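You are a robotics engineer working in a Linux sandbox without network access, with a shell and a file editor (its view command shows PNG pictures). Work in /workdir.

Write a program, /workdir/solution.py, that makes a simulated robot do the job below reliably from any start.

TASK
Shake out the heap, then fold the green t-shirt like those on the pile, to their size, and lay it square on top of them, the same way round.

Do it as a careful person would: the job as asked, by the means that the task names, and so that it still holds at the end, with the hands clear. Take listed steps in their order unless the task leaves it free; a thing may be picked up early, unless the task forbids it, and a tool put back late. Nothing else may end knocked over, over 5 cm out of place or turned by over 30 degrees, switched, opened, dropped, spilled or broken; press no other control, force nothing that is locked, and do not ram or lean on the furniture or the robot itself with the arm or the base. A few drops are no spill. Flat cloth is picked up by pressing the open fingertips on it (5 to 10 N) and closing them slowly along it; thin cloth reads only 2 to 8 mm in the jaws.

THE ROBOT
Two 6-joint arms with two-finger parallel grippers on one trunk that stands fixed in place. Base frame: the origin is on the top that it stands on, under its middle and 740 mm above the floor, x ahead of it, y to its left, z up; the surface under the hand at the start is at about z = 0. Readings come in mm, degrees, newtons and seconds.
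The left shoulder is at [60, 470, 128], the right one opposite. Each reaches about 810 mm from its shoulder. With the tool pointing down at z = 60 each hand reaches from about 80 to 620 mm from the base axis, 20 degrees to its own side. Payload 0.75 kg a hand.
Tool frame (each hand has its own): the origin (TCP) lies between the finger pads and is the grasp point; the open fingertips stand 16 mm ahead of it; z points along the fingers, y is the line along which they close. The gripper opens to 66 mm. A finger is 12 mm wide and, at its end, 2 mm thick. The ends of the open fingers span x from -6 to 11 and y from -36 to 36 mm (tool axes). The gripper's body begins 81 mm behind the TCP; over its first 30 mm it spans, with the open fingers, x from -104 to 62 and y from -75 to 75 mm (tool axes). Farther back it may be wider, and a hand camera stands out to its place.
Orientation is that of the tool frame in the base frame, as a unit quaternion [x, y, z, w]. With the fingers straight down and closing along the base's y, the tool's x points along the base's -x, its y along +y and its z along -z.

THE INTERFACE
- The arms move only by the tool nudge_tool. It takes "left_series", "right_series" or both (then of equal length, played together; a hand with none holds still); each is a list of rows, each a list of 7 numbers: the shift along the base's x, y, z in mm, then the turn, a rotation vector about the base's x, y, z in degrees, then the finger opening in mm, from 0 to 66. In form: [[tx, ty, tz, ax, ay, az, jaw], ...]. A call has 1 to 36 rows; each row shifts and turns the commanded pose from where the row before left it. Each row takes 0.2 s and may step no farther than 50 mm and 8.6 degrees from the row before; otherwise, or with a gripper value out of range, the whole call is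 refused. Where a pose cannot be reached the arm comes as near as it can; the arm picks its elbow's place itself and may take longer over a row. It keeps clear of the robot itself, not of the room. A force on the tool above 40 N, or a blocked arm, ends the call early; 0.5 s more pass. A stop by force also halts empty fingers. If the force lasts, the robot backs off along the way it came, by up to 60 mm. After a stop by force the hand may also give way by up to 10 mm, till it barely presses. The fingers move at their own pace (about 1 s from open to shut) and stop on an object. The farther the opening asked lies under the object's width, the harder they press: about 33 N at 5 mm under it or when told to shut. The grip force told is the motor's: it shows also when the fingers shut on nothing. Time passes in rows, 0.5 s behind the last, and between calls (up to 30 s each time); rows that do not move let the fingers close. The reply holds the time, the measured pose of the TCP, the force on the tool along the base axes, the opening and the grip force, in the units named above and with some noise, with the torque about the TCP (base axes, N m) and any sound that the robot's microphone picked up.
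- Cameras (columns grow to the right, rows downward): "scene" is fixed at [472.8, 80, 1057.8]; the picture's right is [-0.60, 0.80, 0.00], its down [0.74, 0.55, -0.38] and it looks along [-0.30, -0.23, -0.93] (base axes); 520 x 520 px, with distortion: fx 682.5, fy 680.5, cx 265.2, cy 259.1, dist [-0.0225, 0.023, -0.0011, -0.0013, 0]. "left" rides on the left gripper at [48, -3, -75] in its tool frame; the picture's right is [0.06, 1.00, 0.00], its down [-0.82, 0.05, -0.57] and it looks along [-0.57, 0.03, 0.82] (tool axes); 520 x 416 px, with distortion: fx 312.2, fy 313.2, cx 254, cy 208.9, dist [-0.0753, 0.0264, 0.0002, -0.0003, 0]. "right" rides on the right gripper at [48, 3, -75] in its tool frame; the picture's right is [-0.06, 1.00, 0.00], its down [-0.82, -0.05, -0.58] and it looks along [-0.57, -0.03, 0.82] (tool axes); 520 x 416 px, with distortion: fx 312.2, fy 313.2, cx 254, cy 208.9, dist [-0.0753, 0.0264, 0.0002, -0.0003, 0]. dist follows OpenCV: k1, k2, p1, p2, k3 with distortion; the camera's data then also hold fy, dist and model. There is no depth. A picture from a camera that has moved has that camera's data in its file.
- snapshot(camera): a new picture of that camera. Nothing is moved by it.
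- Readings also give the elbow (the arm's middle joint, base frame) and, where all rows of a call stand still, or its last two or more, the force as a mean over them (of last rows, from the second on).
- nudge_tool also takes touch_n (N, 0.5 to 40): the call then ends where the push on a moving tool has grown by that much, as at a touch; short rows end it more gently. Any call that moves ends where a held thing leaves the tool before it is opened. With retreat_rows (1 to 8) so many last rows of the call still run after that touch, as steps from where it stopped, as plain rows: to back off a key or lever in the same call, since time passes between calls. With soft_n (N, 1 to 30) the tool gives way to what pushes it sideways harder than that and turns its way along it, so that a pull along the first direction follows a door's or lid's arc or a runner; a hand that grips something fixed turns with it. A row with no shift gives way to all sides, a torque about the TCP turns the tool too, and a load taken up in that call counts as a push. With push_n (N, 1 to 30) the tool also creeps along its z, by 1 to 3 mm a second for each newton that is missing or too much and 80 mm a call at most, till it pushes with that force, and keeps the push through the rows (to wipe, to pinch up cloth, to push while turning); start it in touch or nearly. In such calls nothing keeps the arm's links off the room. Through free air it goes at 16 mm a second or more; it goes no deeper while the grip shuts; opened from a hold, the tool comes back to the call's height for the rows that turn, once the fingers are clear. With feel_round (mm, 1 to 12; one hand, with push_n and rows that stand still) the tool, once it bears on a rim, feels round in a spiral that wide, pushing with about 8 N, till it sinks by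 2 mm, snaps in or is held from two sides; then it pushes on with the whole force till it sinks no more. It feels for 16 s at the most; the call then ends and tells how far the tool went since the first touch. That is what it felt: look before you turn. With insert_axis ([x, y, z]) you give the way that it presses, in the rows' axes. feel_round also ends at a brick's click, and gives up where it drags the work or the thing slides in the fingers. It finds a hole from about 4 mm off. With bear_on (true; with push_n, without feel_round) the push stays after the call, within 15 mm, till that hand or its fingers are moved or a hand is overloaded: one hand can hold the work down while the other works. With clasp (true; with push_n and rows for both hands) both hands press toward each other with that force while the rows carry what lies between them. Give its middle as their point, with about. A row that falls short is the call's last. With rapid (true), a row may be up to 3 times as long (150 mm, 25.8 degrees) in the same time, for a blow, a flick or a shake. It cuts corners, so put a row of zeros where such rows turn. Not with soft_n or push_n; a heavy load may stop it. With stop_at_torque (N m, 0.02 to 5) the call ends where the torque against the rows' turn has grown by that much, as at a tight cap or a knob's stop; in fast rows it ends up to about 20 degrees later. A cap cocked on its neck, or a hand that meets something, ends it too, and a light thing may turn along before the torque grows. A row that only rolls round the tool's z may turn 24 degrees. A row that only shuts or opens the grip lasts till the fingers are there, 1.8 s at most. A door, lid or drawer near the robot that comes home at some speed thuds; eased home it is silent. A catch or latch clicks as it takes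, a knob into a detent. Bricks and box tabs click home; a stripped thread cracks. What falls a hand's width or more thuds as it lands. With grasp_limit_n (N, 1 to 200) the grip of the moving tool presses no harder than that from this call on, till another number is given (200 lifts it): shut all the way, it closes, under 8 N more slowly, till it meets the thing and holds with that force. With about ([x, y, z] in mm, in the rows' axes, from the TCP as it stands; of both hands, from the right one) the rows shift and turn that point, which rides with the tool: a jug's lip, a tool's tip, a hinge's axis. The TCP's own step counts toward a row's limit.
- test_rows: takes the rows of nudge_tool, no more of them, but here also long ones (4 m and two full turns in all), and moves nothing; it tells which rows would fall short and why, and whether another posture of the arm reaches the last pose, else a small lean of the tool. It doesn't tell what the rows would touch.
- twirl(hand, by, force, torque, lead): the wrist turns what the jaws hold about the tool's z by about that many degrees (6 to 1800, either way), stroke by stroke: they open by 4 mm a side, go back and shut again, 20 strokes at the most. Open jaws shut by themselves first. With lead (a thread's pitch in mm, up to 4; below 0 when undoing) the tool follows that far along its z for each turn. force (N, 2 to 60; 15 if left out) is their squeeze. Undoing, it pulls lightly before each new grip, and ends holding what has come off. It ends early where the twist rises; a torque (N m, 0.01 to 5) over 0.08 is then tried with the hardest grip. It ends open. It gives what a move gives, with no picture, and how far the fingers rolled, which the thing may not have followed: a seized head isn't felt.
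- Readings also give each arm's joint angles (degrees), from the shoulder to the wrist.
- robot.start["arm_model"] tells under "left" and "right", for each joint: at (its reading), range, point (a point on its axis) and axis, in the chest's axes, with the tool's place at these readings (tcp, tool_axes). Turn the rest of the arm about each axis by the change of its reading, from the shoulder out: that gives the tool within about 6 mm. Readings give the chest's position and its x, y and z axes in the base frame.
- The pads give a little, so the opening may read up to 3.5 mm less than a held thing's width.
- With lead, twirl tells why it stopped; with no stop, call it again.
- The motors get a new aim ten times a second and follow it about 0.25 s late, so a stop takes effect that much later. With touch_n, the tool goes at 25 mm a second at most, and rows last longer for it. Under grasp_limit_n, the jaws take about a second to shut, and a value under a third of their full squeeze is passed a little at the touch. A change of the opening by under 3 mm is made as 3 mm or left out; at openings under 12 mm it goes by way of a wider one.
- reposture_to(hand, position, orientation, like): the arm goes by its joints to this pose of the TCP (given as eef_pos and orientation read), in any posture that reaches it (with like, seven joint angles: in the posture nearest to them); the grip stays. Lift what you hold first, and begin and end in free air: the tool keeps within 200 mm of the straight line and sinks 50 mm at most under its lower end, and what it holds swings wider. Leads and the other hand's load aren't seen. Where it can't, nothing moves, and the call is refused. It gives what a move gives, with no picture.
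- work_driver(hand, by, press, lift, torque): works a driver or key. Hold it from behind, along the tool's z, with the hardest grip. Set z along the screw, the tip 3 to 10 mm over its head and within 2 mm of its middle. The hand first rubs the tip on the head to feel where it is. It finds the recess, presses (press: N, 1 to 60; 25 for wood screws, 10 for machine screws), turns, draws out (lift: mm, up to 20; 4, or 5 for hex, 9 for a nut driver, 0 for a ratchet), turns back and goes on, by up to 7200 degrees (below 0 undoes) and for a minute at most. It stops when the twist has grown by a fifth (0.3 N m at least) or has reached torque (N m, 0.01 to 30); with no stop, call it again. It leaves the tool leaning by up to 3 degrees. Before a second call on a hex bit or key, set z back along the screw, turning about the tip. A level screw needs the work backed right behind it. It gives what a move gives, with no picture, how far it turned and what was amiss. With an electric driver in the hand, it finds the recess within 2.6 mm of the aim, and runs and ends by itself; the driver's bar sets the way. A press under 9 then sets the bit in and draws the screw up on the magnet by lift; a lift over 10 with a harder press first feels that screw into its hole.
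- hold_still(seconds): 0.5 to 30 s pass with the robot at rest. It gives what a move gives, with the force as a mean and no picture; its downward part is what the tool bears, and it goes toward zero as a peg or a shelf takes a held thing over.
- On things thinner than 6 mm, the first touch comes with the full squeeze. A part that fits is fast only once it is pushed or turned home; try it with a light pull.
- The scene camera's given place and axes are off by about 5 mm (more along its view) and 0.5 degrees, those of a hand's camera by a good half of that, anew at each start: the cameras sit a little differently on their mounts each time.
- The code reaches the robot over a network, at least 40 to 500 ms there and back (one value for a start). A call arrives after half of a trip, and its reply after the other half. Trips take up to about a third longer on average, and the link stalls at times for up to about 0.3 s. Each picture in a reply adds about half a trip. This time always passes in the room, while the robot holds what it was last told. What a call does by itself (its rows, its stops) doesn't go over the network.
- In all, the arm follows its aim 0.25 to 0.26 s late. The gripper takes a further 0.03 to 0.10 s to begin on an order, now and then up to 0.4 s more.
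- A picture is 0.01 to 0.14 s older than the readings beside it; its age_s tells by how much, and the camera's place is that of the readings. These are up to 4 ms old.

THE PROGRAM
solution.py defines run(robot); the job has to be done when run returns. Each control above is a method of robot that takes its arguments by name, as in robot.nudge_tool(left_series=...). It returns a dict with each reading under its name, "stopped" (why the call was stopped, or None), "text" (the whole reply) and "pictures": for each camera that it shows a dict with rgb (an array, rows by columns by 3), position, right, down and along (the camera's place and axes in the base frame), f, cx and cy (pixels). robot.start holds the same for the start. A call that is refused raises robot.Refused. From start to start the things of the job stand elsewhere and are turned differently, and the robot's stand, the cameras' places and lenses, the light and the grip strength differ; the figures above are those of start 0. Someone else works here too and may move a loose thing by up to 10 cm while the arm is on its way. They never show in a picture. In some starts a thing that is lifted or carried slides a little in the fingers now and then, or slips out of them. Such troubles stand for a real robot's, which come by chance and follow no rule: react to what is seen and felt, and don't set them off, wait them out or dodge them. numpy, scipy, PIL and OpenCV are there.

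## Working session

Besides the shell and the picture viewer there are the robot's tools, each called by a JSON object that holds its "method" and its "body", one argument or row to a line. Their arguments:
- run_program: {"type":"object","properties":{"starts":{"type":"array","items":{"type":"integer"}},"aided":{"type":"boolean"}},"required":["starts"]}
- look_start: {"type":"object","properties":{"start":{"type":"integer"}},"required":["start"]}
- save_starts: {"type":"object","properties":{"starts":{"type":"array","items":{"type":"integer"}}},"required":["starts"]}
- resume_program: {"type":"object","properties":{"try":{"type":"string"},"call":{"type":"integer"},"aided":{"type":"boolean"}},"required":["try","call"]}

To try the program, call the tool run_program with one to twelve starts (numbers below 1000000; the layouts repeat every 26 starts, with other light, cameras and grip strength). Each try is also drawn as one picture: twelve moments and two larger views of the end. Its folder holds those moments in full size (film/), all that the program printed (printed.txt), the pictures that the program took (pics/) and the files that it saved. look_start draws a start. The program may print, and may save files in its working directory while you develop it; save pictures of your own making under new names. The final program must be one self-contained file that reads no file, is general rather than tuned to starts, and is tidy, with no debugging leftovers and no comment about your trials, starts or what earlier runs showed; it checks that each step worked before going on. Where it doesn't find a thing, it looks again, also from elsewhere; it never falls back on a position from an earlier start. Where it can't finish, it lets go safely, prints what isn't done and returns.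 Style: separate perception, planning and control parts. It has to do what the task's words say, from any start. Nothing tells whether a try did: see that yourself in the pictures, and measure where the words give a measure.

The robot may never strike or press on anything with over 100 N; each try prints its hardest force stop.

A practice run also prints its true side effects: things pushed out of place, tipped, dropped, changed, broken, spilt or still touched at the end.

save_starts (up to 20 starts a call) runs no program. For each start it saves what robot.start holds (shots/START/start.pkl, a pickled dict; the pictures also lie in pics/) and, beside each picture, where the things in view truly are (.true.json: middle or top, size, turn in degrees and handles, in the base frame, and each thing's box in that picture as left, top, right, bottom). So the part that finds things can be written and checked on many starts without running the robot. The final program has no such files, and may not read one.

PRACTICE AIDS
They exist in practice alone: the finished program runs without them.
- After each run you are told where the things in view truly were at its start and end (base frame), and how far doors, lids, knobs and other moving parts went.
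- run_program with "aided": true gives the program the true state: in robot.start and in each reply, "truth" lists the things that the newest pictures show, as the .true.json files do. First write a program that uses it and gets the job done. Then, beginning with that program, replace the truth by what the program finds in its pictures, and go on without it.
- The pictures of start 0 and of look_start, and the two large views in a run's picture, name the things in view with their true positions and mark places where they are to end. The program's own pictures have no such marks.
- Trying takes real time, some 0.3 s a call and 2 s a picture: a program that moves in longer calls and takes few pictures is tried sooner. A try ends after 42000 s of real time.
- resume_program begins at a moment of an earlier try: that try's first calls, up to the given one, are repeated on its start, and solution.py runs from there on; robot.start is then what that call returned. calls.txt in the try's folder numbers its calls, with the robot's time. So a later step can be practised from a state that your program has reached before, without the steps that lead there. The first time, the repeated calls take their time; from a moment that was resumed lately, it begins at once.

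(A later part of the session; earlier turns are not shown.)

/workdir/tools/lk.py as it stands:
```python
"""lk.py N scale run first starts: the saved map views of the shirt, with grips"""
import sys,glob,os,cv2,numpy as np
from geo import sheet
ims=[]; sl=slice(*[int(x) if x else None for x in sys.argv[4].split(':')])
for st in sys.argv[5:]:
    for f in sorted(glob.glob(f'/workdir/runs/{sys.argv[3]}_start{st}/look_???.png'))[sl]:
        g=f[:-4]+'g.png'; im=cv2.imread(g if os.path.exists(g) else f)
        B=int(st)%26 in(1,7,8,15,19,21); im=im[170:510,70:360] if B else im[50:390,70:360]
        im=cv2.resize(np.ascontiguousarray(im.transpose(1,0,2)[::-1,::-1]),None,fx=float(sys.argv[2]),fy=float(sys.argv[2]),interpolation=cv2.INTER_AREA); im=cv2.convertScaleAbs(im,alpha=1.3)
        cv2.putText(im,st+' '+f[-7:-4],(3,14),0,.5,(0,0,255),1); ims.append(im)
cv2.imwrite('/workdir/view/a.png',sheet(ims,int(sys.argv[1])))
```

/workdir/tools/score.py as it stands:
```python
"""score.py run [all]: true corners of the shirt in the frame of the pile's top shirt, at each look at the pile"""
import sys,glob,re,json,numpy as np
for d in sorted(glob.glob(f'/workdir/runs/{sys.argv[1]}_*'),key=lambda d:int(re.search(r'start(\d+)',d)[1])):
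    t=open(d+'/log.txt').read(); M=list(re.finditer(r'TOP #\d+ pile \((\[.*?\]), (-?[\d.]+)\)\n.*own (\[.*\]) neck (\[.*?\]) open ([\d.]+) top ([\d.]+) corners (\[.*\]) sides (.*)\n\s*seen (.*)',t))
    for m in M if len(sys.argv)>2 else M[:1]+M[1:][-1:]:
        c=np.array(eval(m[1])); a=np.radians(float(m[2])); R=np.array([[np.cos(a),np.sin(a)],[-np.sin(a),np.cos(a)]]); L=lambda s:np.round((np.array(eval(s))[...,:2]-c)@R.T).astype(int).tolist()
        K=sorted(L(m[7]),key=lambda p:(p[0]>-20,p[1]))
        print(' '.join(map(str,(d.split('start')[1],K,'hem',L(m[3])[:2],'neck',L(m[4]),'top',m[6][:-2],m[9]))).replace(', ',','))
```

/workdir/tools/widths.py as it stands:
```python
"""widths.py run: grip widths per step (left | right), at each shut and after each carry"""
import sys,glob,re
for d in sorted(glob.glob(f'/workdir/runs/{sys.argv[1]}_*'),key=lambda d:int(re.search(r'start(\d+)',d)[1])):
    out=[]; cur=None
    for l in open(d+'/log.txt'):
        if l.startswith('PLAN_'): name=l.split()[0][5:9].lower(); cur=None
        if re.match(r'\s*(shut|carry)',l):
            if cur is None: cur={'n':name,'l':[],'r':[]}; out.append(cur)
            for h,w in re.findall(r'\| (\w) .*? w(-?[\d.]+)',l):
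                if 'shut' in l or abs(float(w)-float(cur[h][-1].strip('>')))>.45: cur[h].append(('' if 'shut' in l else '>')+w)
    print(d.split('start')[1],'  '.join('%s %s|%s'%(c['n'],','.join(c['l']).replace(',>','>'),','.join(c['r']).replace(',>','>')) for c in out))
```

View /workdir/view/a.png

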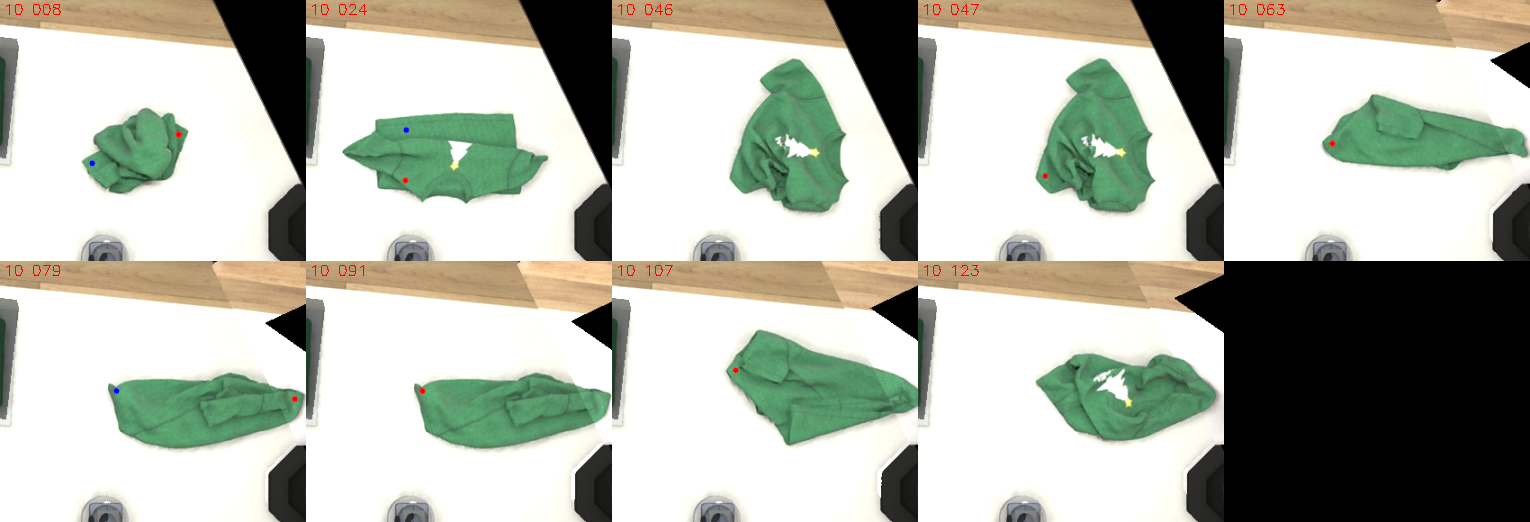

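```bash
cd /workdir/tools && grep -n -v "HANG\|blocked" ../runs/024_start10/log.txt | awk '/LOOK #24/{f=1} f' | cut -c1-240 | head -100
```

```text
18:LOOK #24 centre [213, -95] area 61656 print 1648 star [190, -111] diag 452
19:     tee own [[316, -229, 2], [305, 77, 5], [236, 133, 7], [222, -283, 17]] neck [136, -75, 4] open 0.43 top 36.0 corners [[316, -229], [236, 150], [230, 148], [142, -245]] sides [175, 387, 6, 403]
20:STEP fold_first_side
22:  plan cost 26.3 cpu 2.2 ('l', [270, -4, 2, 0, -33], [127, 83, 75, 12, -22]) ('r', [158, -3, -2, 0, 11], [127, -273, 90, -36, 0])
23:  plan cost 44.0 cpu 2.2 ('l', [270, -4, 2, 0, -33], [152, 83, 75, 12, -22]) ('r', [158, -3, -2, 0, 11], [152, -273, 90, 24, 22])
24:  plan cost 44.6 cpu 2.1 ('l', [270, -4, 2, 0, -33], [102, 83, 75, 12, -33]) ('r', [158, -3, -2, 0, 11], [102, -273, 75, -24, 0])
25:  offset #27 [270, -4] [-10, 6] exp [-4, 3] agree 1.00 [136, -75, 4]
26:  offset #28 [158, -3] [-14, 0] exp [-12, -8] agree 1.00 [136, -75, 4]
27:settle #29 t55.5 w681 | l [282,-11,8] c[284,-10,9,2,0,-33] F[3,-5,9] w47.4 | r [168,-1,5] c[170,-3,10,-2,0,11] F[-1,0,5] w39.8
28:press #30 t56.5 w716 | l [282,-11,8] c[284,-10,9,2,0,-33] F[2,-2,11] w47.4 | r [169,0,4] c[170,-3,10,-2,0,11] F[0,1,7] w39.8
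29:  shut #31 t58.5 w867 | l [282,-11,5] c[284,-10,9,2,0,-33] F[6,-7,11] w0.0 | r [171,1,3] c[170,-3,10,-2,0,11] F[-1,0,9] w4.4
30:settle #33 t61.4 w982 | l [281,-9,8] c[278,-10,9,2,0,-33] F[5,-5,10] w47.4
31:press #34 t62.3 w1022 | l [281,-9,8] c[278,-10,9,2,0,-33] F[5,-5,10] w47.4
32:  shut #35 t64.0 w1086 | l [279,-11,6] c[278,-10,9,2,0,-33] F[7,-7,11] w1.6
33:settle #37 t66.8 w1184 | l [274,-9,7] c[272,-10,9,2,0,-33] F[6,-4,11] w47.6
34:press #38 t67.8 w1216 | l [274,-9,7] c[272,-10,9,2,0,-33] F[2,1,11] w47.6
35:  shut #39 t69.6 w1279 | l [272,-11,6] c[272,-10,9,2,0,-33] F[6,-5,12] w1.8
36:carry #40 t73.4 w1395 | l [265,48,380] c[285,83,399,75,-24,-33] F[6,-34,6] w2.1 | r [275,-237,384] c[285,-273,397,90,0,22] F[-1,28,-4] w2.8
37:shake #41 t74.8 w1432 | l [259,53,389] c[285,83,399,75,-24,-33] F[-3,-23,-6] w2.1 | r [271,-237,390] c[285,-273,397,90,0,22] F[-7,27,-9] w2.8
38:carry #42 t79.9 w1558 | l [142,57,29] c[145,83,16,75,0,-22] F[2,-28,3] w2.1 | r [141,-237,23] c[145,-273,14,90,-24,0] F[3,28,1] w2.8
39:     ! left hand out of reach, approached as far as the arm can: row 1 (row 1: the arm can't take that pose from this posture; short by 0.0 mm and 8.0 degrees)
40:let_go #44 t84.2 w1651 | l [124,143,50] c[124,98,89,75,12,-22] F[0,0,-4] w13.8 | r [125,-293,82] c[122,-287,87,90,-48,0] F[2,0,-2] w14.7
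41:STEP fold_second_side
42:LOOK #46 centre [240, -182] area 57860 print 2264 star [220, -232] diag 325
43:     tee own [[184, -55, 2], [137, -138, 2], [179, -179, 7], [427, -172, 9]] neck [222, -279, 2] open 0.41 top 53.0 corners [[427, -141], [173, -32], [104, -249], [274, -292]] sides [215, 276, 228, 175]
44:SETBACK in folded_so_far : a side did not fold straight
45:STEP recover
46:LOOK #47 centre [241, -183] area 58048 print 2276 star [220, -233] diag 326
47:     tee own [[184, -55, 2], [137, -138, 2], [179, -179, 7], [427, -172, 9]] neck [222, -279, 2] open 0.41 top 53.0 corners [[427, -141], [173, -32], [104, -249], [274, -292]] sides [215, 276, 228, 175]
48:STEP drag_by_corner
49:  plan cost inf cpu 0.0
50:  plan cost 29.9 cpu 0.8 ('r', [168, -64, 101, 0, 11], [260, -410, 116, 0, 11])
51:  plan cost inf cpu 0.0
52:  plan cost 35.8 cpu 0.7 ('r', [380, -132, 84, 0, 11], [260, -410, 129, 0, 11])
53:  plan cost inf cpu 0.0
55:  plan cost 10174.7 cpu 0.7 ('r', [150, -80, 63, 0, 11], [260, -410, 63, 12, 11])
56:  plan cost inf cpu 0.0
57:  plan cost 57.2 cpu 0.7 ('r', [407, -190, 103, 0, 11], [260, -410, 118, 0, 11])
58:  offset #50 [168, -64] [-16, -2] exp [-13, -4] agree 0.99 [222, -279, 2]
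59:settle #51 t97.0 w1680 | r [182,-64,8] c[184,-63,10,101,0,11] F[-1,2,2] w38.0
60:press #53 t99.0 w1723 | r [183,-62,1] c[184,-63,10,101,0,11] F[-1,-3,10] w38.2
61:  shut #54 t104.6 w1871 | r [184,-60,1] c[184,-63,10,101,0,11] F[1,0,9] w3.0
62:carry #55 t108.4 w1961 | r [262,134,483] c[260,130,500,101,-60,66] F[-4,-9,-8] w3.0
63:shake #56 t111.4 w2017 | l [333,478,184] c[330,440,220,-6,0,0] F[2,0,-2] w66.0 | r [261,134,483] c[260,130,500,101,-60,66] F[-4,-11,-8] w3.0
64:carry #57 t117.0 w2155 | r [259,-408,13] c[260,-410,15,116,0,11] F[3,1,0] w3.0
65:let_go #59 t119.4 w2218 | r [240,-414,78] c[246,-414,85,116,0,11] F[-1,-1,-4] w15.0
66:  register #63 [267, -385, 296] [-9, -29, 0] agree 0.88 cpu 0.0
67:LOOK #63 centre [254, -208] area 46328 print 0 star None diag 453
68:     tee own [[251, -424, 8], [194, -268, 13], [253, -56, 7], [283, -109, 44]] neck [258, 9, 36] open 0.32 top 52.0 corners [[272, -429], [307, -28], [233, 4], [224, -436]] sides [49, 403, 81, 440]
69:STEP drag_by_corner
70:  plan cost inf cpu 0.0
72:  plan cost 10200.3 cpu 0.8 ('r', [240, -22, 79, 0, 11], [260, -410, 124, 0, 11])
73:  plan cost inf cpu 0.0
74:  plan cost 63.4 cpu 0.7 ('r', [240, -22, 19, 0, 11], [260, -410, 19, 12, 0])
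75:  plan cost inf cpu 0.0
77:  plan cost 10245.5 cpu 0.7 ('r', [240, -22, 79, 0, 11], [260, -410, 124, 0, 11])
78:  plan cost inf cpu 0.0
79:  plan cost 84.4 cpu 0.7 ('r', [226, -35, 40, 0, 11], [260, -410, 55, 12, 11])
80:  offset #66 [240, -22] [-20, -11] exp [-14, -2] agree 0.67 [258, 9, 36]
81:settle #67 t139.4 w2275 | r [256,-12,7] c[259,-11,10,19,0,11] F[0,0,3] w38.0
82:press #69 t141.4 w2328 | r [257,-10,2] c[259,-11,10,19,0,11] F[-1,-1,8] w38.2
83:  shut #70 t142.6 w2367 | r [262,-10,2] c[259,-11,10,19,0,11] F[0,1,7] w3.2
84:carry #71 t146.0 w2458 | r [259,42,484] c[260,40,501,19,60,33] F[-4,-7,-9] w3.0
85:shake #72 t148.7 w2522 | l [333,478,185] c[330,440,220,-6,0,0] F[1,-1,-1] w66.0 | r [261,43,486] c[260,40,501,19,60,33] F[-3,-8,-9] w3.0
86:carry #73 t153.9 w2649 | r [259,-409,16] c[260,-410,16,19,12,0] F[1,2,3] w2.5
87:let_go #75 t156.3 w2701 | r [239,-414,78] c[246,-414,86,19,12,0] F[-1,0,-3] w14.5
88:  register #79 [261, -386, 297] [-8, -26, 0] agree 0.88 cpu 0.0
89:LOOK #79 centre [228, -227] area 51588 print 0 star None diag 430
90:     tee own [[194, -145, 2], [194, -51, 2], [241, -223, 35], [264, -256, 9]] neck [280, -439, 8] open 0.36 top 50.0 corners [[276, -444], [299, -11], [191, -40], [232, -430]] sides [46, 434, 112, 392]
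91:STEP hang_by_diagonal
93:  plan cost 12.0 cpu 1.8 ('l', [270, -40, -126, 0, 11], [122, 154, -90, 12, 11]) ('r', [252, -437, 120, 0, 11], [122, -236, 90, -36, 11])
94:  offset #82 [270, -40] [-8, 2] exp [-8, 4] agree 0.69 [280, -439, 8]
95:  offset #83 [252, -437] [-14, -14] exp [-16, -2] agree 1.00 [280, -439, 8]
96:     ! stopped in row 1 (left hand): the force on the tool passed its limit at 40 N (the readings are from after the stop); the commanded pose is now the measured one
97:SETBACK in play : stopped in row 1 (left hand): the force on the tool passed its limit at 40 N (the readings are from after the stop); the commanded pose is now the measured one
98:STEP recover
99:  register #91 [265, -387, 299] [-9, -24, 0] agree 0.91 cpu 0.0
100:LOOK #91 centre [228, -228] area 51704 print 0 star None diag 432
101:     tee own [[194, -145, 2], [194, -51, 2], [241, -223, 35], [264, -256, 9]] neck [279, -438, 2] open 0.36 top 50.0 corners [[275, -445], [299, -11], [191, -40], [231, -431]] sides [46, 435, 112, 393]
102:STEP drag_by_corner
103:  plan cost inf cpu 0.0
104:  plan cost 32.1 cpu 0.8 ('r', [270, -40, 84, 0, 11], [260, -410, 129, 0, 11])
105:  offset #94 [270, -40] [-17, -13] exp [-16, -11] agree 0.85 [279, -438, 2]
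106:settle #95 t199.1 w2867 | r [289,-30,9] c[287,-29,10,84,0,11] F[1,2,2] w38.0
107:press #97 t201.1 w2922 | r [290,-28,4] c[287,-29,10,84,0,11] F[-1,-1,7] w38.2
108:  shut #98 t202.5 w2958 | r [290,-27,4] c[287,-29,10,84,0,11] F[-3,-4,9] w3.2
109:carry #99 t206.4 w3037 | r [263,135,483] c[260,130,502,84,-60,66] F[-2,-9,-6] w3.2
110:shake #100 t209.4 w3078 | l [334,435,226] c[330,440,220,-6,0,0] F[4,0,2] w66.0 | r [264,135,482] c[260,130,502,84,-60,66] F[-3,-11,-9] w3.2
111:carry #101 t215.1 w3169 | r [265,-407,16] c[260,-410,17,129,0,11] F[0,1,2] w3.0
112:let_go #103 t217.5 w3206 | r [245,-415,78] c[246,-414,87,129,0,11] F[0,0,-3] w15.2
113:  register #107 [295, -371, 295] [-8, -26, 0] agree 0.77 cpu 0.0
114:LOOK #107 centre [276, -233] area 60172 print 0 star None diag 439
115:     tee own [[265, -272, 18], [234, -358, 20], [331, -126, 21], [334, -60, 28]] neck [305, -99, 1] open 0.42 top 45.0 corners [[415, -89], [325, -21], [252, -452], [283, -445]] sides [380, 113, 437, 32]
116:STEP drag_by_corner
117:  plan cost inf cpu 0.0
118:  plan cost 29.4 cpu 0.8 ('r', [315, -56, 103, 0, 11], [260, -410, 118, 0, 11])
119:  offset #110 [315, -56] [-8, -17] exp [-17, -13] agree 0.94 [305, -99, 1]
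120:settle #112 t238.8 w3284 | r [329,-42,4] c[317,-37,10,103,0,11] F[5,3,7] w37.7
121:press #113 t239.8 w3303 | r [329,-42,4] c[317,-37,10,103,0,11] F[3,1,7] w37.7
122:  shut #114 t245.4 w3432 | r [322,-38,4] c[317,-37,10,103,0,11] F[-2,-4,9] w3.9
```

```bash
cd /workdir; ls runs/024_start10 runs/024_start10/film
```

```text
runs/024_start10:
calls.txt
film
film.png
log.txt
look_008.png
look_008g.png
look_008m.png
look_024.png
look_024g.png
look_024m.png
look_046.png
look_046m.png
look_047.png
look_047g.png
look_047m.png
look_063.png
look_063g.png
look_063m.png
look_079.png
look_079g.png
look_079m.png
look_091.png
look_091g.png
look_091m.png
look_107.png
look_107g.png
look_107m.png
look_123.png
look_123m.png
pics
printed.txt
solution.py

runs/024_start10/film:
00_0s.png
01_12s.png
02_31s.png
03_53s.png
04_75s.png
05_88s.png
06_111s.png
07_146s.png
08_184s.png
09_222s.png
10_249s.png
11_275s.png
```

```bash
cd /workdir/tools && python score.py 024; python score.py 023; for s in 14 11 19 8; do echo == $s; grep -v "blocked" ../runs/024_start$s/log.txt | awk '/CROSS/{buf=""} {buf=buf"\n"$0} /^TOP/{print buf; exit}' | grep -v "PLAN_\|plan cost inf" | cut -c1-200 | sed 's/, /,/g' | awk '/HANG/{n++; if(n!=2 && n!=7) next} /^carry/{m++; if(m!=2&&m!=7) next} {print}'; done
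```

```text
1 [[-113,-92],[-106,83],[84,-117],[102,80]] hem [[39,22],[58,-56]] neck [105,-11] top 93 over [2,1] [16,17] fill 0.88 star [41,-18]
2 [[-122,-72],[-126,75],[65,-92],[57,95]] hem [[27,32],[41,-64]] neck [89,-5] top 108 over [-8,1] [32,3] fill 0.85 star [22,9]
4 [[-127,-71],[-113,93],[70,-88],[96,79]] hem [[60,52],[33,-40]] neck [86,12] top 91 over [-5,7] [16,4] fill 0.90 star [31,21]
7 [[-125,-87],[-102,93],[88,-102],[87,100]] hem [[46,27],[32,-82]] neck [109,-7] top 94 over [5,7] [10,15] fill 0.85 star [39,-5]
8 [[-130,-74],[-106,100],[49,-120],[96,62]] hem [[35,34],[41,-63]] neck [98,-19] top 93 over [-1,6] [24,17] fill 0.90 star [21,-9]
11 [[-105,-94],[-111,58],[95,-102],[90,81]] hem [[74,36],[62,-45]] neck [98,-23] top 102 over [0,-3] [9,-1] fill 0.87 star [33,-19]
14 [[-104,-72],[-117,96],[96,-77],[78,129]] hem [[72,54],[69,-28]] neck [99,34] top 86 over [8,34] [11,-5] fill 0.85 star [30,27]
18 [[-114,-91],[-111,84],[82,-101],[82,106]] hem [[42,65],[48,-52]] neck [95,5] top 95 over [-2,10] [17,11] fill 0.87 star [31,5]
19 [[-100,-70],[-111,97],[98,-82],[88,114]] hem [[36,47],[42,-47]] neck [99,25] top 97 over [2,16] [18,-8] fill 0.89 star [33,10]
21 [[-89,-84],[-125,95],[95,-92],[91,96]] hem [[39,83],[44,-80]] neck [105,23] top 101 over [-12,6] [32,36] fill 0.84 star [15,-1]
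16 [[-104,-92],[-118,90],[89,-105],[84,111]] hem [[27,66],[70,-63]] neck [101,24] top 91 over [3,20] [10,14] fill 0.85 star [36,20]
== 14

CROSS [213,-81] 94.3 [57,-59] box [427,186] star [-154,-3]
  plan cost 55.6 cpu 2.1 ('l',[157,-86,4,0,11],[438,331,-88,-12,39]) ('r',[272,-77,4,0,-33],[441,207,-88,36,-72])
  plan cost 55.6 cpu 2.1 ('l',[157,-86,4,0,11],[438,331,-88,-12,39]) ('r',[272,-77,4,0,-33],[441,207,-88,36,-72])
  offset #80 [132,-88] [-2,15] exp [-8,14] agree 0.98 [233,-315,2]
  offset #81 [297,-75] [-8,15] exp [-8,12] agree 0.99 [233,-315,2]
settle #82 t155.9 w1647 | l [155,-98,12] c[157,-101,13,4,0,11] F[1,-2,2] w65.7 | r [284,-93,6] c[284,-92,12,4,0,-33] F[1,1,2] w65.9
press #84 t157.8 w1695 | l [156,-100,4] c[157,-101,13,4,0,11] F[-1,-5,8] w65.7 | r [282,-93,-1] c[284,-92,12,4,0,-33] F[7,2,11] w65.9
  shut #85 t160.4 w1780 | l [158,-100,4] c[157,-101,13,4,0,11] F[0,-3,12] w3.9 | r [278,-92,-1] c[284,-92,12,4,0,-33] F[1,-1,11] w6.9
settle #88 t165.3 w1934 | l [153,-99,4] c[148,-104,13,4,0,11] F[0,14,2] w65.7
press #89 t166.2 w1965 | l [153,-101,4] c[148,-104,13,4,0,11] F[0,2,6] w65.7
  shut #90 t168.8 w2056 | l [154,-103,4] c[148,-104,13,4,0,11] F[0,-2,9] w4.1
settle #93 t173.7 w2227 | l [147,-99,5] c[141,-105,13,4,0,11] F[0,13,1] w65.5
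press #94 t174.8 w2263 | l [147,-101,4] c[141,-105,13,4,0,11] F[0,4,6] w65.4
  shut #95 t177.6 w2367 | l [147,-104,4] c[141,-105,13,4,0,11] F[0,-9,12] w3.9
carry #98 t184.9 w2631 | l [210,325,265] c[209,324,265,-88,-12,39] F[3,-1,2] w3.6 | r [213,202,257] c[215,198,274,-88,12,-61] F[1,3,2] w6.4
     HANG [[46,-78,83],[37,95,103],[-40,89,105],[-46,-82,79]] own [[22,-40,77],[20,41,90],[10,1,117],[-5,20,109]] neck [[-2,-10,62]]
carry #108 t191.6 w2862 | l [424,330,68] c[430,331,74,-88,-12,39] F[-7,0,0] w3.6 | r [423,210,72] c[430,207,86,-88,24,-61] F[-2,-2,2] w6.4
     HANG [[16,-82,63],[0,82,72],[-184,78,64],[-159,-130,49]] own [[-154,-55,59],[-154,27,58],[-140,-9,65],[-146,8,72]] neck [[-184,-35,51]]
let_go #111 t194.6 w2983 | l [427,337,132] c[431,336,147,-88,-12,39] F[0,0,-3] w15.7 | r [437,197,124] c[438,194,159,-88,36,-72] F[7,8,-5] w18.3
TOP #113 pile ([342,272],-177.0)
== 11

CROSS [230,-82] 91.9 [42,-52] box [438,184] star [-150,3]
  plan cost 54.6 cpu 2.0 ('l',[188,-83,2,0,11],[423,312,-102,-12,26]) ('r',[282,-80,2,0,-44],[402,213,-102,0,-59])
  plan cost 54.6 cpu 2.0 ('l',[188,-83,2,0,11],[423,312,-102,-12,26]) ('r',[282,-80,2,0,-44],[402,213,-102,0,-59])
  offset #81 [163,-84] [8,18] exp [3,10] agree 0.99 [234,-311,2]
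  offset #82 [307,-79] [-2,10] exp [0,9] agree 1.00 [234,-311,2]
settle #84 t183.6 w1977 | l [176,-104,6] c[182,-97,13,2,0,11] F[0,-11,6] w66.0 | r [288,-91,6] c[289,-90,11,2,0,-44] F[2,-1,6] w65.6
press #85 t184.8 w2014 | l [176,-104,6] c[182,-97,13,2,0,11] F[1,-11,8] w66.0 | r [288,-90,5] c[289,-90,11,2,0,-44] F[6,2,9] w65.3
  shut #86 t187.6 w2134 | l [179,-103,6] c[182,-97,13,2,0,11] F[-2,9,8] w5.8 | r [283,-88,5] c[289,-90,11,2,0,-44] F[7,5,11] w6.1
carry #89 t196.0 w2454 | l [220,357,267] c[222,362,272,-102,-12,26] F[3,-1,2] w5.4 | r [202,256,259] c[204,252,280,-87,12,-69] F[2,6,2] w4.8
     HANG [[21,73,235],[-44,72,105],[-57,-57,86],[22,-62,77]] own [[2,-33,72],[5,35,82],[20,-5,144],[-36,17,151]] neck [[-50,27,78]]
carry #99 t204.7 w2772 | l [411,315,71] c[415,317,79,-102,-12,26] F[-6,1,0] w5.4 | r [382,218,71] c[395,216,89,-102,0,-59] F[-6,-10,1] w4.8
     HANG [[6,86,73],[-189,84,67],[-170,-98,68],[4,-65,51]] own [[-159,-50,63],[-152,30,57],[-90,-17,66],[-128,3,81]] neck [[-186,5,51]]
let_go #102 t212.6 w3027 | l [410,315,135] c[416,319,152,-102,-12,26] F[0,-1,-3] w17.7 | r [396,202,121] c[403,199,162,-102,0,-59] F[0,3,-3] w16.7
TOP #104 pile ([310,281],167.0)
== 19

CROSS [268,122] 92.6 [45,-49] box [435,183] star [-150,-2]
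  plan cost 442.7 cpu 2.2 ('l',[317,124,3,0,-22],[28,-184,75,12,-38]) ('r',[223,120,18,0,22],[28,-286,105,48,38])
  plan cost 442.7 cpu 2.1 ('l',[317,124,3,0,-22],[28,-184,75,12,-38]) ('r',[223,120,18,0,22],[28,-286,105,48,38])
  offset #63 [342,125] [6,10] exp [6,10] agree 1.00 [271,-106,2]
  offset #64 [198,119] [16,-2] exp [11,-2] agree 0.99 [271,-106,2]
settle #66 t153.0 w1966 | l [312,117,7] c[312,110,12,3,0,-22] F[-2,4,1] w65.9 | r [202,123,10] c[208,119,12,18,0,22] F[-1,6,9] w65.1
press #68 t155.5 w2044 | l [313,114,4] c[312,110,12,3,0,-22] F[3,-1,9] w65.8 | r [202,123,10] c[208,119,12,18,0,22] F[0,6,10] w65.1
  shut #69 t158.0 w2140 | l [310,111,4] c[312,110,12,3,0,-22] F[1,0,9] w7.4 | r [203,123,9] c[208,119,12,18,0,22] F[-1,0,10] w8.0
carry #72 t165.9 w2437 | l [233,-185,259] c[239,-183,276,90,-12,-61] F[1,-7,3] w6.9 | r [234,-285,269] c[236,-289,272,105,24,49] F[0,2,2] w6.7
     HANG [[-61,-46,104],[34,-96,102],[54,57,74],[-62,33,99]] own [[-33,22,89],[-25,-61,88],[-36,9,142],[12,-31,147]] neck [[3,-10,64]]
     ! right hand out of reach,approached as far as the arm can: row 1 (row 1: the arm would meet the robot's body; short by 3.0 mm and 0.0 degrees)
     ! right hand out of reach,approached as far as the arm can: row 1 (row 1: the arm would meet the robot's body; short by 15.0 mm and 1.0 degrees)
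carry #83 t176.9 w2899 | l [39,-190,84] c[39,-190,84,75,12,-38] F[0,12,-1] w6.9 | r [55,-286,82] c[55,-286,82,105,48,50] F[2,0,0] w6.4
     HANG [[1,75,64],[-17,-66,73],[165,-125,54],[188,69,50]] own [[126,13,56],[114,-79,61],[101,3,73],[114,-41,80]] neck [[185,-20,51]]
let_go #86 t181.7 w3087 | l [25,-177,139] c[25,-175,157,75,12,-38] F[0,1,-4] w18.9 | r [39,-302,151] c[43,-301,155,105,60,39] F[-1,0,-4] w18.4
TOP #88 pile ([133,-251],-1.0)
== 8

CROSS [260,108] 92.1 [58,-37] box [439,195] star [-146,-16]
  plan cost 30114.5 cpu 2.1 ('l',[202,106,2,0,44],[-73,-273,-42,-48,46]) ('r',[297,109,47,0,22],[-78,-170,138,12,2])
  plan cost 180.2 cpu 2.4 ('l',[297,109,-178,0,44],[-78,-170,-117,-48,46]) ('r',[202,106,2,0,22],[-73,-273,93,-24,50])
  plan cost 30114.5 cpu 2.1 ('l',[202,106,2,0,44],[-73,-273,-42,-48,46]) ('r',[297,109,47,0,22],[-78,-170,138,12,2])
  plan cost 180.2 cpu 2.3 ('l',[297,109,-178,0,44],[-78,-170,-117,-48,46]) ('r',[202,106,2,0,22],[-73,-273,93,-24,50])
  offset #77 [322,110] [1,-2] exp [4,-2] agree 1.00 [276,-111,2]
  offset #78 [177,105] [3,-3] exp [3,-3] agree 0.83 [276,-111,2]
settle #80 t190.6 w2499 | l [303,113,14] c[298,109,11,-178,0,44] F[6,0,13] w65.0 | r [197,108,9] c[197,110,12,2,0,22] F[-2,-12,6] w65.3
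press #81 t191.8 w2544 | l [303,113,14] c[298,109,11,-178,0,44] F[3,0,13] w65.0 | r [197,109,9] c[197,110,12,2,0,22] F[-1,-2,7] w65.3
  shut #82 t194.1 w2638 | l [299,109,13] c[298,109,11,-178,0,44] F[1,-1,11] w5.3 | r [198,112,8] c[197,110,12,2,0,22] F[0,2,11] w6.5
carry #85 t202.4 w2883 | l [150,-158,273] c[153,-157,283,-87,-24,61] F[0,-1,4] w4.8 | r [154,-261,266] c[152,-261,274,63,-60,13] F[-2,4,2] w5.3
     HANG [[-61,70,105],[9,-108,128],[59,-106,117],[1,95,264]] own [[-33,33,85],[2,-54,93],[4,-29,114],[16,-16,119]] neck [[23,-26,61]]
carry #95 t211.5 w3177 | l [-57,-171,77] c[-68,-171,89,-102,-48,38] F[2,9,2] w4.8 | r [-55,-272,71] c[-64,-270,78,93,-24,50] F[3,0,1] w5.0
     HANG [[-6,-70,78],[170,-87,50],[187,91,57],[-9,101,55]] own [[127,60,63],[144,-40,63],[150,-16,55],[134,-2,66]] neck [[200,11,51]]
let_go #98 t215.7 w3301 | l [-78,-156,128] c[-80,-158,162,-117,-48,46] F[0,-1,-4] w16.8 | r [-63,-284,141] c[-70,-284,151,93,-24,50] F[2,0,-4] w17.0
TOP #100 pile ([32,-204],8.0)
```

```bash
cd /workdir/tools && export OMP_NUM_THREADS=1 && python lk.py 6 0.8 024 1:4 2 4 11 14 18 22 21 8
```

```text
(no output)
```

View /workdir/view/a.png

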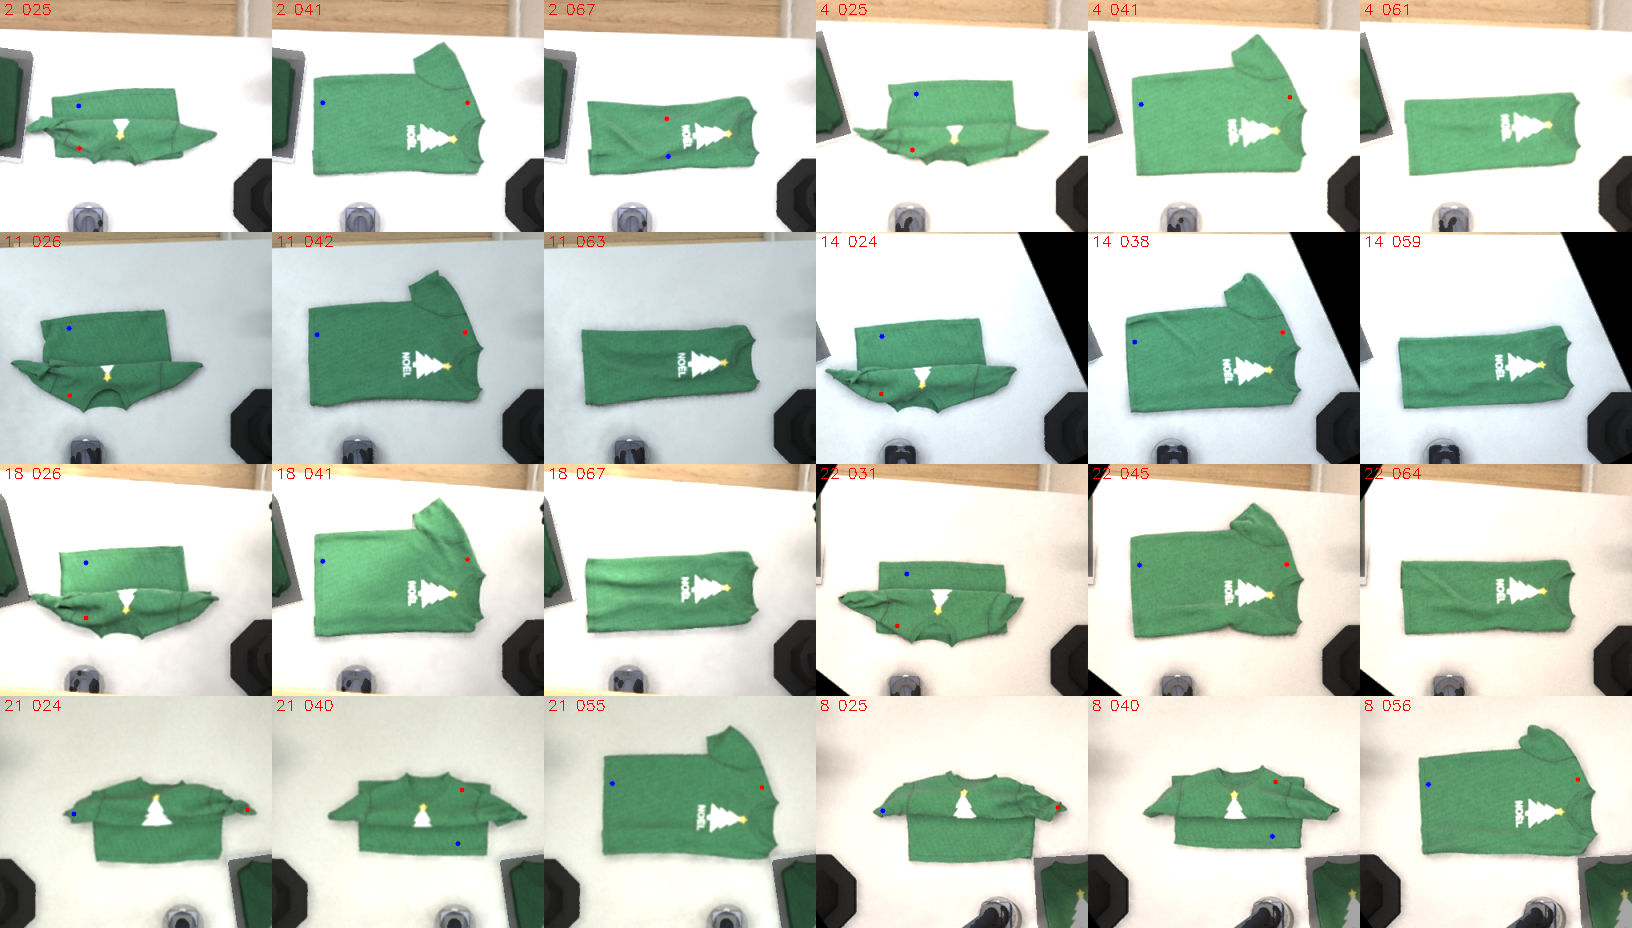

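```bash
cd /workdir/tools && for s in 21; do echo == $s; grep -v "blocked" ../runs/024_start$s/log.txt | awk '/STEP stack/{f=1} f' | grep -v "PLAN_\|plan cost inf" | cut -c1-200 | sed 's/, /,/g' ; done; grep -v "blocked" ../runs/024_start2/log.txt | awk '/STEP fold_second/{f=1} /STEP stack/{f=0} f' | cut -c1-200 | sed 's/, /,/g'; python widths.py 024
```

```text
== 21
STEP stack
PILE #69 ([24,-233],8.1,[218,182],'star',[28,-1],0) true ([53,-236],9.0)
PILE close [33,-236] 8.1 true ([53,-236],9.0)
LOOK #73 centre [258,99] area 76564 print 4608 star [261,-39] diag 461
     tee own [[314,313,2],[240,310,2],[301,-7,8],[234,-10,15]] neck [261,-114,2] open 0.53 top 27.0 corners [[172,-91],[348,-107],[371,308],[185,312]] sides [403,177,416,186]
CROSS [259,109] 87.6 [54,-45] box [438,186] star [-148,-8]
  plan cost 59131.9 cpu 1.9 ('l',[205,111,178,0,-33],[-60,-308,-157,48,51]) ('r',[304,107,28,0,22],[-75,-202,128,0,-2])
  plan cost 535.6 cpu 2.2 ('l',[304,107,178,0,44],[-75,-202,-112,-48,46]) ('r',[205,111,13,0,22],[-60,-308,113,-24,3])
  plan cost 59131.9 cpu 1.9 ('l',[205,111,178,0,-33],[-60,-308,-157,48,51]) ('r',[304,107,28,0,22],[-75,-202,128,0,-2])
  plan cost 535.6 cpu 2.2 ('l',[304,107,178,0,44],[-75,-202,-112,-48,46]) ('r',[205,111,13,0,22],[-60,-308,113,-24,3])
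  offset #76 [329,106] [-22,6] exp [-9,3] agree 0.49 [261,-114,2]
  offset #78 [180,112] [2,-4] exp [-6,-3] agree 1.00 [261,-114,2]
settle #80 t209.4 w2633 | l [318,107,6] c[316,99,11,178,0,44] F[-6,8,4] w66.1 | r [197,116,7] c[205,114,12,13,0,22] F[-2,-4,3] w66.1
press #81 t210.7 w2671 | l [317,106,5] c[316,99,11,178,0,44] F[7,-3,8] w66.1 | r [199,117,6] c[205,114,12,13,0,22] F[-3,-10,6] w65.9
  shut #82 t216.7 w2853 | l [312,103,5] c[316,99,11,178,0,44] F[8,-5,11] w6.8 | r [204,118,5] c[205,114,12,13,0,22] F[-3,-10,8] w7.6
carry #83 t223.3 w3065 | l [150,-169,282] c[154,-170,291,-82,-24,59] F[0,-1,2] w5.9 | r [171,-270,285] c[169,-275,291,113,24,25] F[4,4,3] w6.7
     HANG [[-53,92,109],[-47,-72,114],[41,-106,90],[26,84,94]] own [[-23,68,93],[-19,-63,103],[-20,-4,132],[4,-13,141]] neck [[20,-2,60]]
carry #85 t225.7 w3114 | l [150,-171,266] c[155,-171,275,-82,-36,59] F[-1,-1,2] w5.2 | r [165,-277,268] c[164,-281,273,113,36,25] F[0,1,2] w6.7
     HANG [[-57,94,98],[-53,-72,101],[38,-100,73],[20,90,81]] own [[-27,72,83],[-25,-63,89],[-23,-4,117],[2,-10,128]] neck [[16,3,46]]
carry #87 t227.7 w3152 | l [134,-172,240] c[138,-172,251,-82,-48,59] F[0,-2,2] w5.2 | r [151,-279,240] c[147,-282,247,113,36,25] F[5,3,2] w6.7
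     HANG [[-57,101,79],[-56,-73,73],[33,-101,47],[24,99,62]] own [[-25,79,62],[-28,-65,61],[-23,-3,89],[2,-5,104]] neck [[31,13,25]]
carry #89 t229.7 w3197 | l [119,-173,219] c[114,-176,228,-82,-60,59] F[0,-1,2] w5.2 | r [124,-281,219] c[122,-285,225,113,36,14] F[4,4,2] w6.7
     HANG [[-66,99,66],[-36,-86,54],[62,-96,33],[23,104,49]] own [[-25,83,51],[-1,-68,51],[-18,-13,69],[2,-5,87]] neck [[53,19,16]]
carry #91 t231.6 w3240 | l [69,-181,183] c[69,-184,192,-82,-60,59] F[1,-2,3] w5.2 | r [87,-288,184] c[86,-291,189,113,36,3] F[4,4,1] w6.7
     HANG [[-30,107,97],[-15,-86,122],[81,-102,41],[84,98,30]] own [[28,85,51],[34,-69,51],[25,-12,64],[43,0,68]] neck [[106,19,12]]
carry #93 t235.1 w3363 | l [-31,-196,79] c[-37,-200,93,-97,-48,47] F[-1,8,1] w5.0 | r [-22,-302,87] c[-23,-306,90,113,0,-19] F[0,1,2] w6.1
     HANG [[-15,98,60],[6,-74,81],[195,-83,55],[202,87,31]] own [[121,93,51],[136,-71,55],[115,-8,60],[123,12,62]] neck [[201,33,41]]
carry #95 t237.3 w3442 | l [-61,-203,77] c[-66,-205,85,-112,-48,46] F[1,12,5] w5.0 | r [-45,-307,68] c[-45,-309,74,113,-12,-8] F[-3,4,1] w6.1
     HANG [[1,-83,61],[166,-117,56],[186,74,49],[3,100,54]] own [[138,63,51],[117,-97,54],[110,-32,58],[115,-14,61]] neck [[194,-6,51]]
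let_go #98 t242.5 w3619 | l [-77,-190,127] c[-78,-192,158,-97,-60,36] F[0,-10,-2] w17.1 | r [-49,-321,138] c[-51,-323,147,113,-36,14] F[-1,2,-3] w18.2
TOP #100 pile ([33,-254],0.0)
     tee own [[72,-171,51],[77,-334,54],[61,-270,59],[61,-251,61]] neck [138,-231,51] open 0.32 top 101.0 corners [[-92,-159],[-56,-338],[128,-346],[124,-158]] sides [216,183,184
     seen over [-12,6] [32,36] fill 0.84 star [15,-1]
END #102 pile ([33,-254],0.0)
     tee own [[72,-171,51],[77,-334,54],[61,-270,59],[61,-251,61]] neck [138,-231,51] open 0.32 top 101.0 corners [[-92,-159],[-56,-338],[128,-346],[124,-158]] sides [216,183,184
STEP fold_second_side
LOOK #41 centre [258,-97] area 105284 print 4880 star [210,-234] diag 465
     tee own [[358,119,12],[170,120,2],[260,-208,5],[438,-211,8]] neck [206,-299,2] open 0.73 top 26.0 corners [[454,-208],[358,119],[117,116],[124,-291]] sides [340,341,241,407
PLAN_TUCK [1,0]
  plan cost 5.1 cpu 1.2 ('l',[301,92,-90,0,0],[319,95,-90,-12,0]) ('r',[301,-270,90,0,-11],[319,-273,90,24,-11])
  plan cost 43280.6 cpu 1.1 ('l',[301,-270,15,-60,11],[319,-273,30,-60,-11]) ('r',[301,92,90,0,11],[319,95,90,12,22])
  offset #44 [301,92] [3,2] exp [8,11] agree 0.91 [206,-299,2]
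  offset #45 [301,-270] [-4,0] exp [5,-3] agree 0.97 [206,-299,2]
settle #47 t98.7 w1459 | l [296,92,4] c[301,89,10,-90,0,0] F[-4,4,0] w39.9 | r [303,-271,6] c[311,-271,10,90,0,-11] F[-2,-1,2] w39.5
press #48 t99.8 w1483 | l [297,91,2] c[301,89,10,-90,0,0] F[-3,4,7] w39.5 | r [304,-270,3] c[311,-271,10,90,0,-11] F[-1,0,8] w39.5
  shut #49 t105.4 w1621 | l [302,91,1] c[301,89,10,-90,0,0] F[-1,2,9] w2.7 | r [307,-270,3] c[311,-271,10,90,0,-11] F[1,0,8] w4.2
carry #50 t109.0 w1701 | l [250,97,34] c[253,93,40,-90,-12,0] F[-3,5,0] w2.7 | r [250,-275,37] c[260,-273,41,90,24,-11] F[-4,-3,0] w3.8
carry #51 t110.1 w1726 | l [295,92,9] c[301,88,18,-90,-12,0] F[-5,7,1] w2.7 | r [307,-272,11] c[315,-271,18,90,24,-11] F[-5,-2,1] w3.8
let_go #53 t113.2 w1783 | l [306,105,70] c[310,101,91,-90,-12,0] F[0,0,-3] w14.4 | r [312,-281,77] c[321,-280,91,90,24,-11] F[1,0,-4] w16.0
1 hang 3.2|2.9  hang 3.2|5.0>3.6  tuck 4.3|3.6  stac 6.8>6.1|6.5>5.4
2 hang 3.4|3.4  hang 3.4|6.1>3.4  tuck 2.7|4.2  stac 5.7|4.2,3.8,6.1>3.4
4 hang 3.1|3.1  hang 3.9|4.2>3.4  tuck 4.2|4.2  stac 6.8|6.5
7 hang 4.2>3.3|2.2  hang 3.6|3.9  tuck 2.8|4.1  stac 6.0>3.9|6.3
8 hang 3.6>3.1|3.4  hang 3.1|2.6  hang 4.1>3.6|4.3>3.6  tuck 4.3>3.8|4.1  stac 5.3>4.8|6.5>5.3
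10 hang 3.7>3.2|3.5>3.0  hang 0.0,1.6,1.8|4.4>2.8,3.0,3.2>2.5  hang |3.2,3.9>2.3
11 hang 3.1|3.4  hang 3.7|3.4  tuck 3.7|4.4  stac 5.8|6.1>5.1
14 hang 4.3>3.8|2.8  hang 3.4>2.9|4.1>3.2  tuck 4.1|4.1  stac 3.9,4.1,3.9|6.9>6.4
18 hang 3.4|3.1  hang 6.2>2.8|4.3>3.4  tuck 4.0|3.1  stac 5.0>4.3|6.2>5.3
19 hang 3.8|3.5  hang 4.2>3.7|3.8  tuck 3.8|3.4  stac 7.4>6.9|8.0>6.6
21 hang 4.0|4.1  hang 3.2|3.1  hang 5.2>4.7|4.0>3.4  tuck 4.3|4.0  stac 6.8>5.9>5.2|7.6>6.7>6.1
22 hang 2.8|3.9  hang 4.5>3.9|3.1  tuck 4.2|3.4  stac 6.7>6.2|6.2>5.6
```

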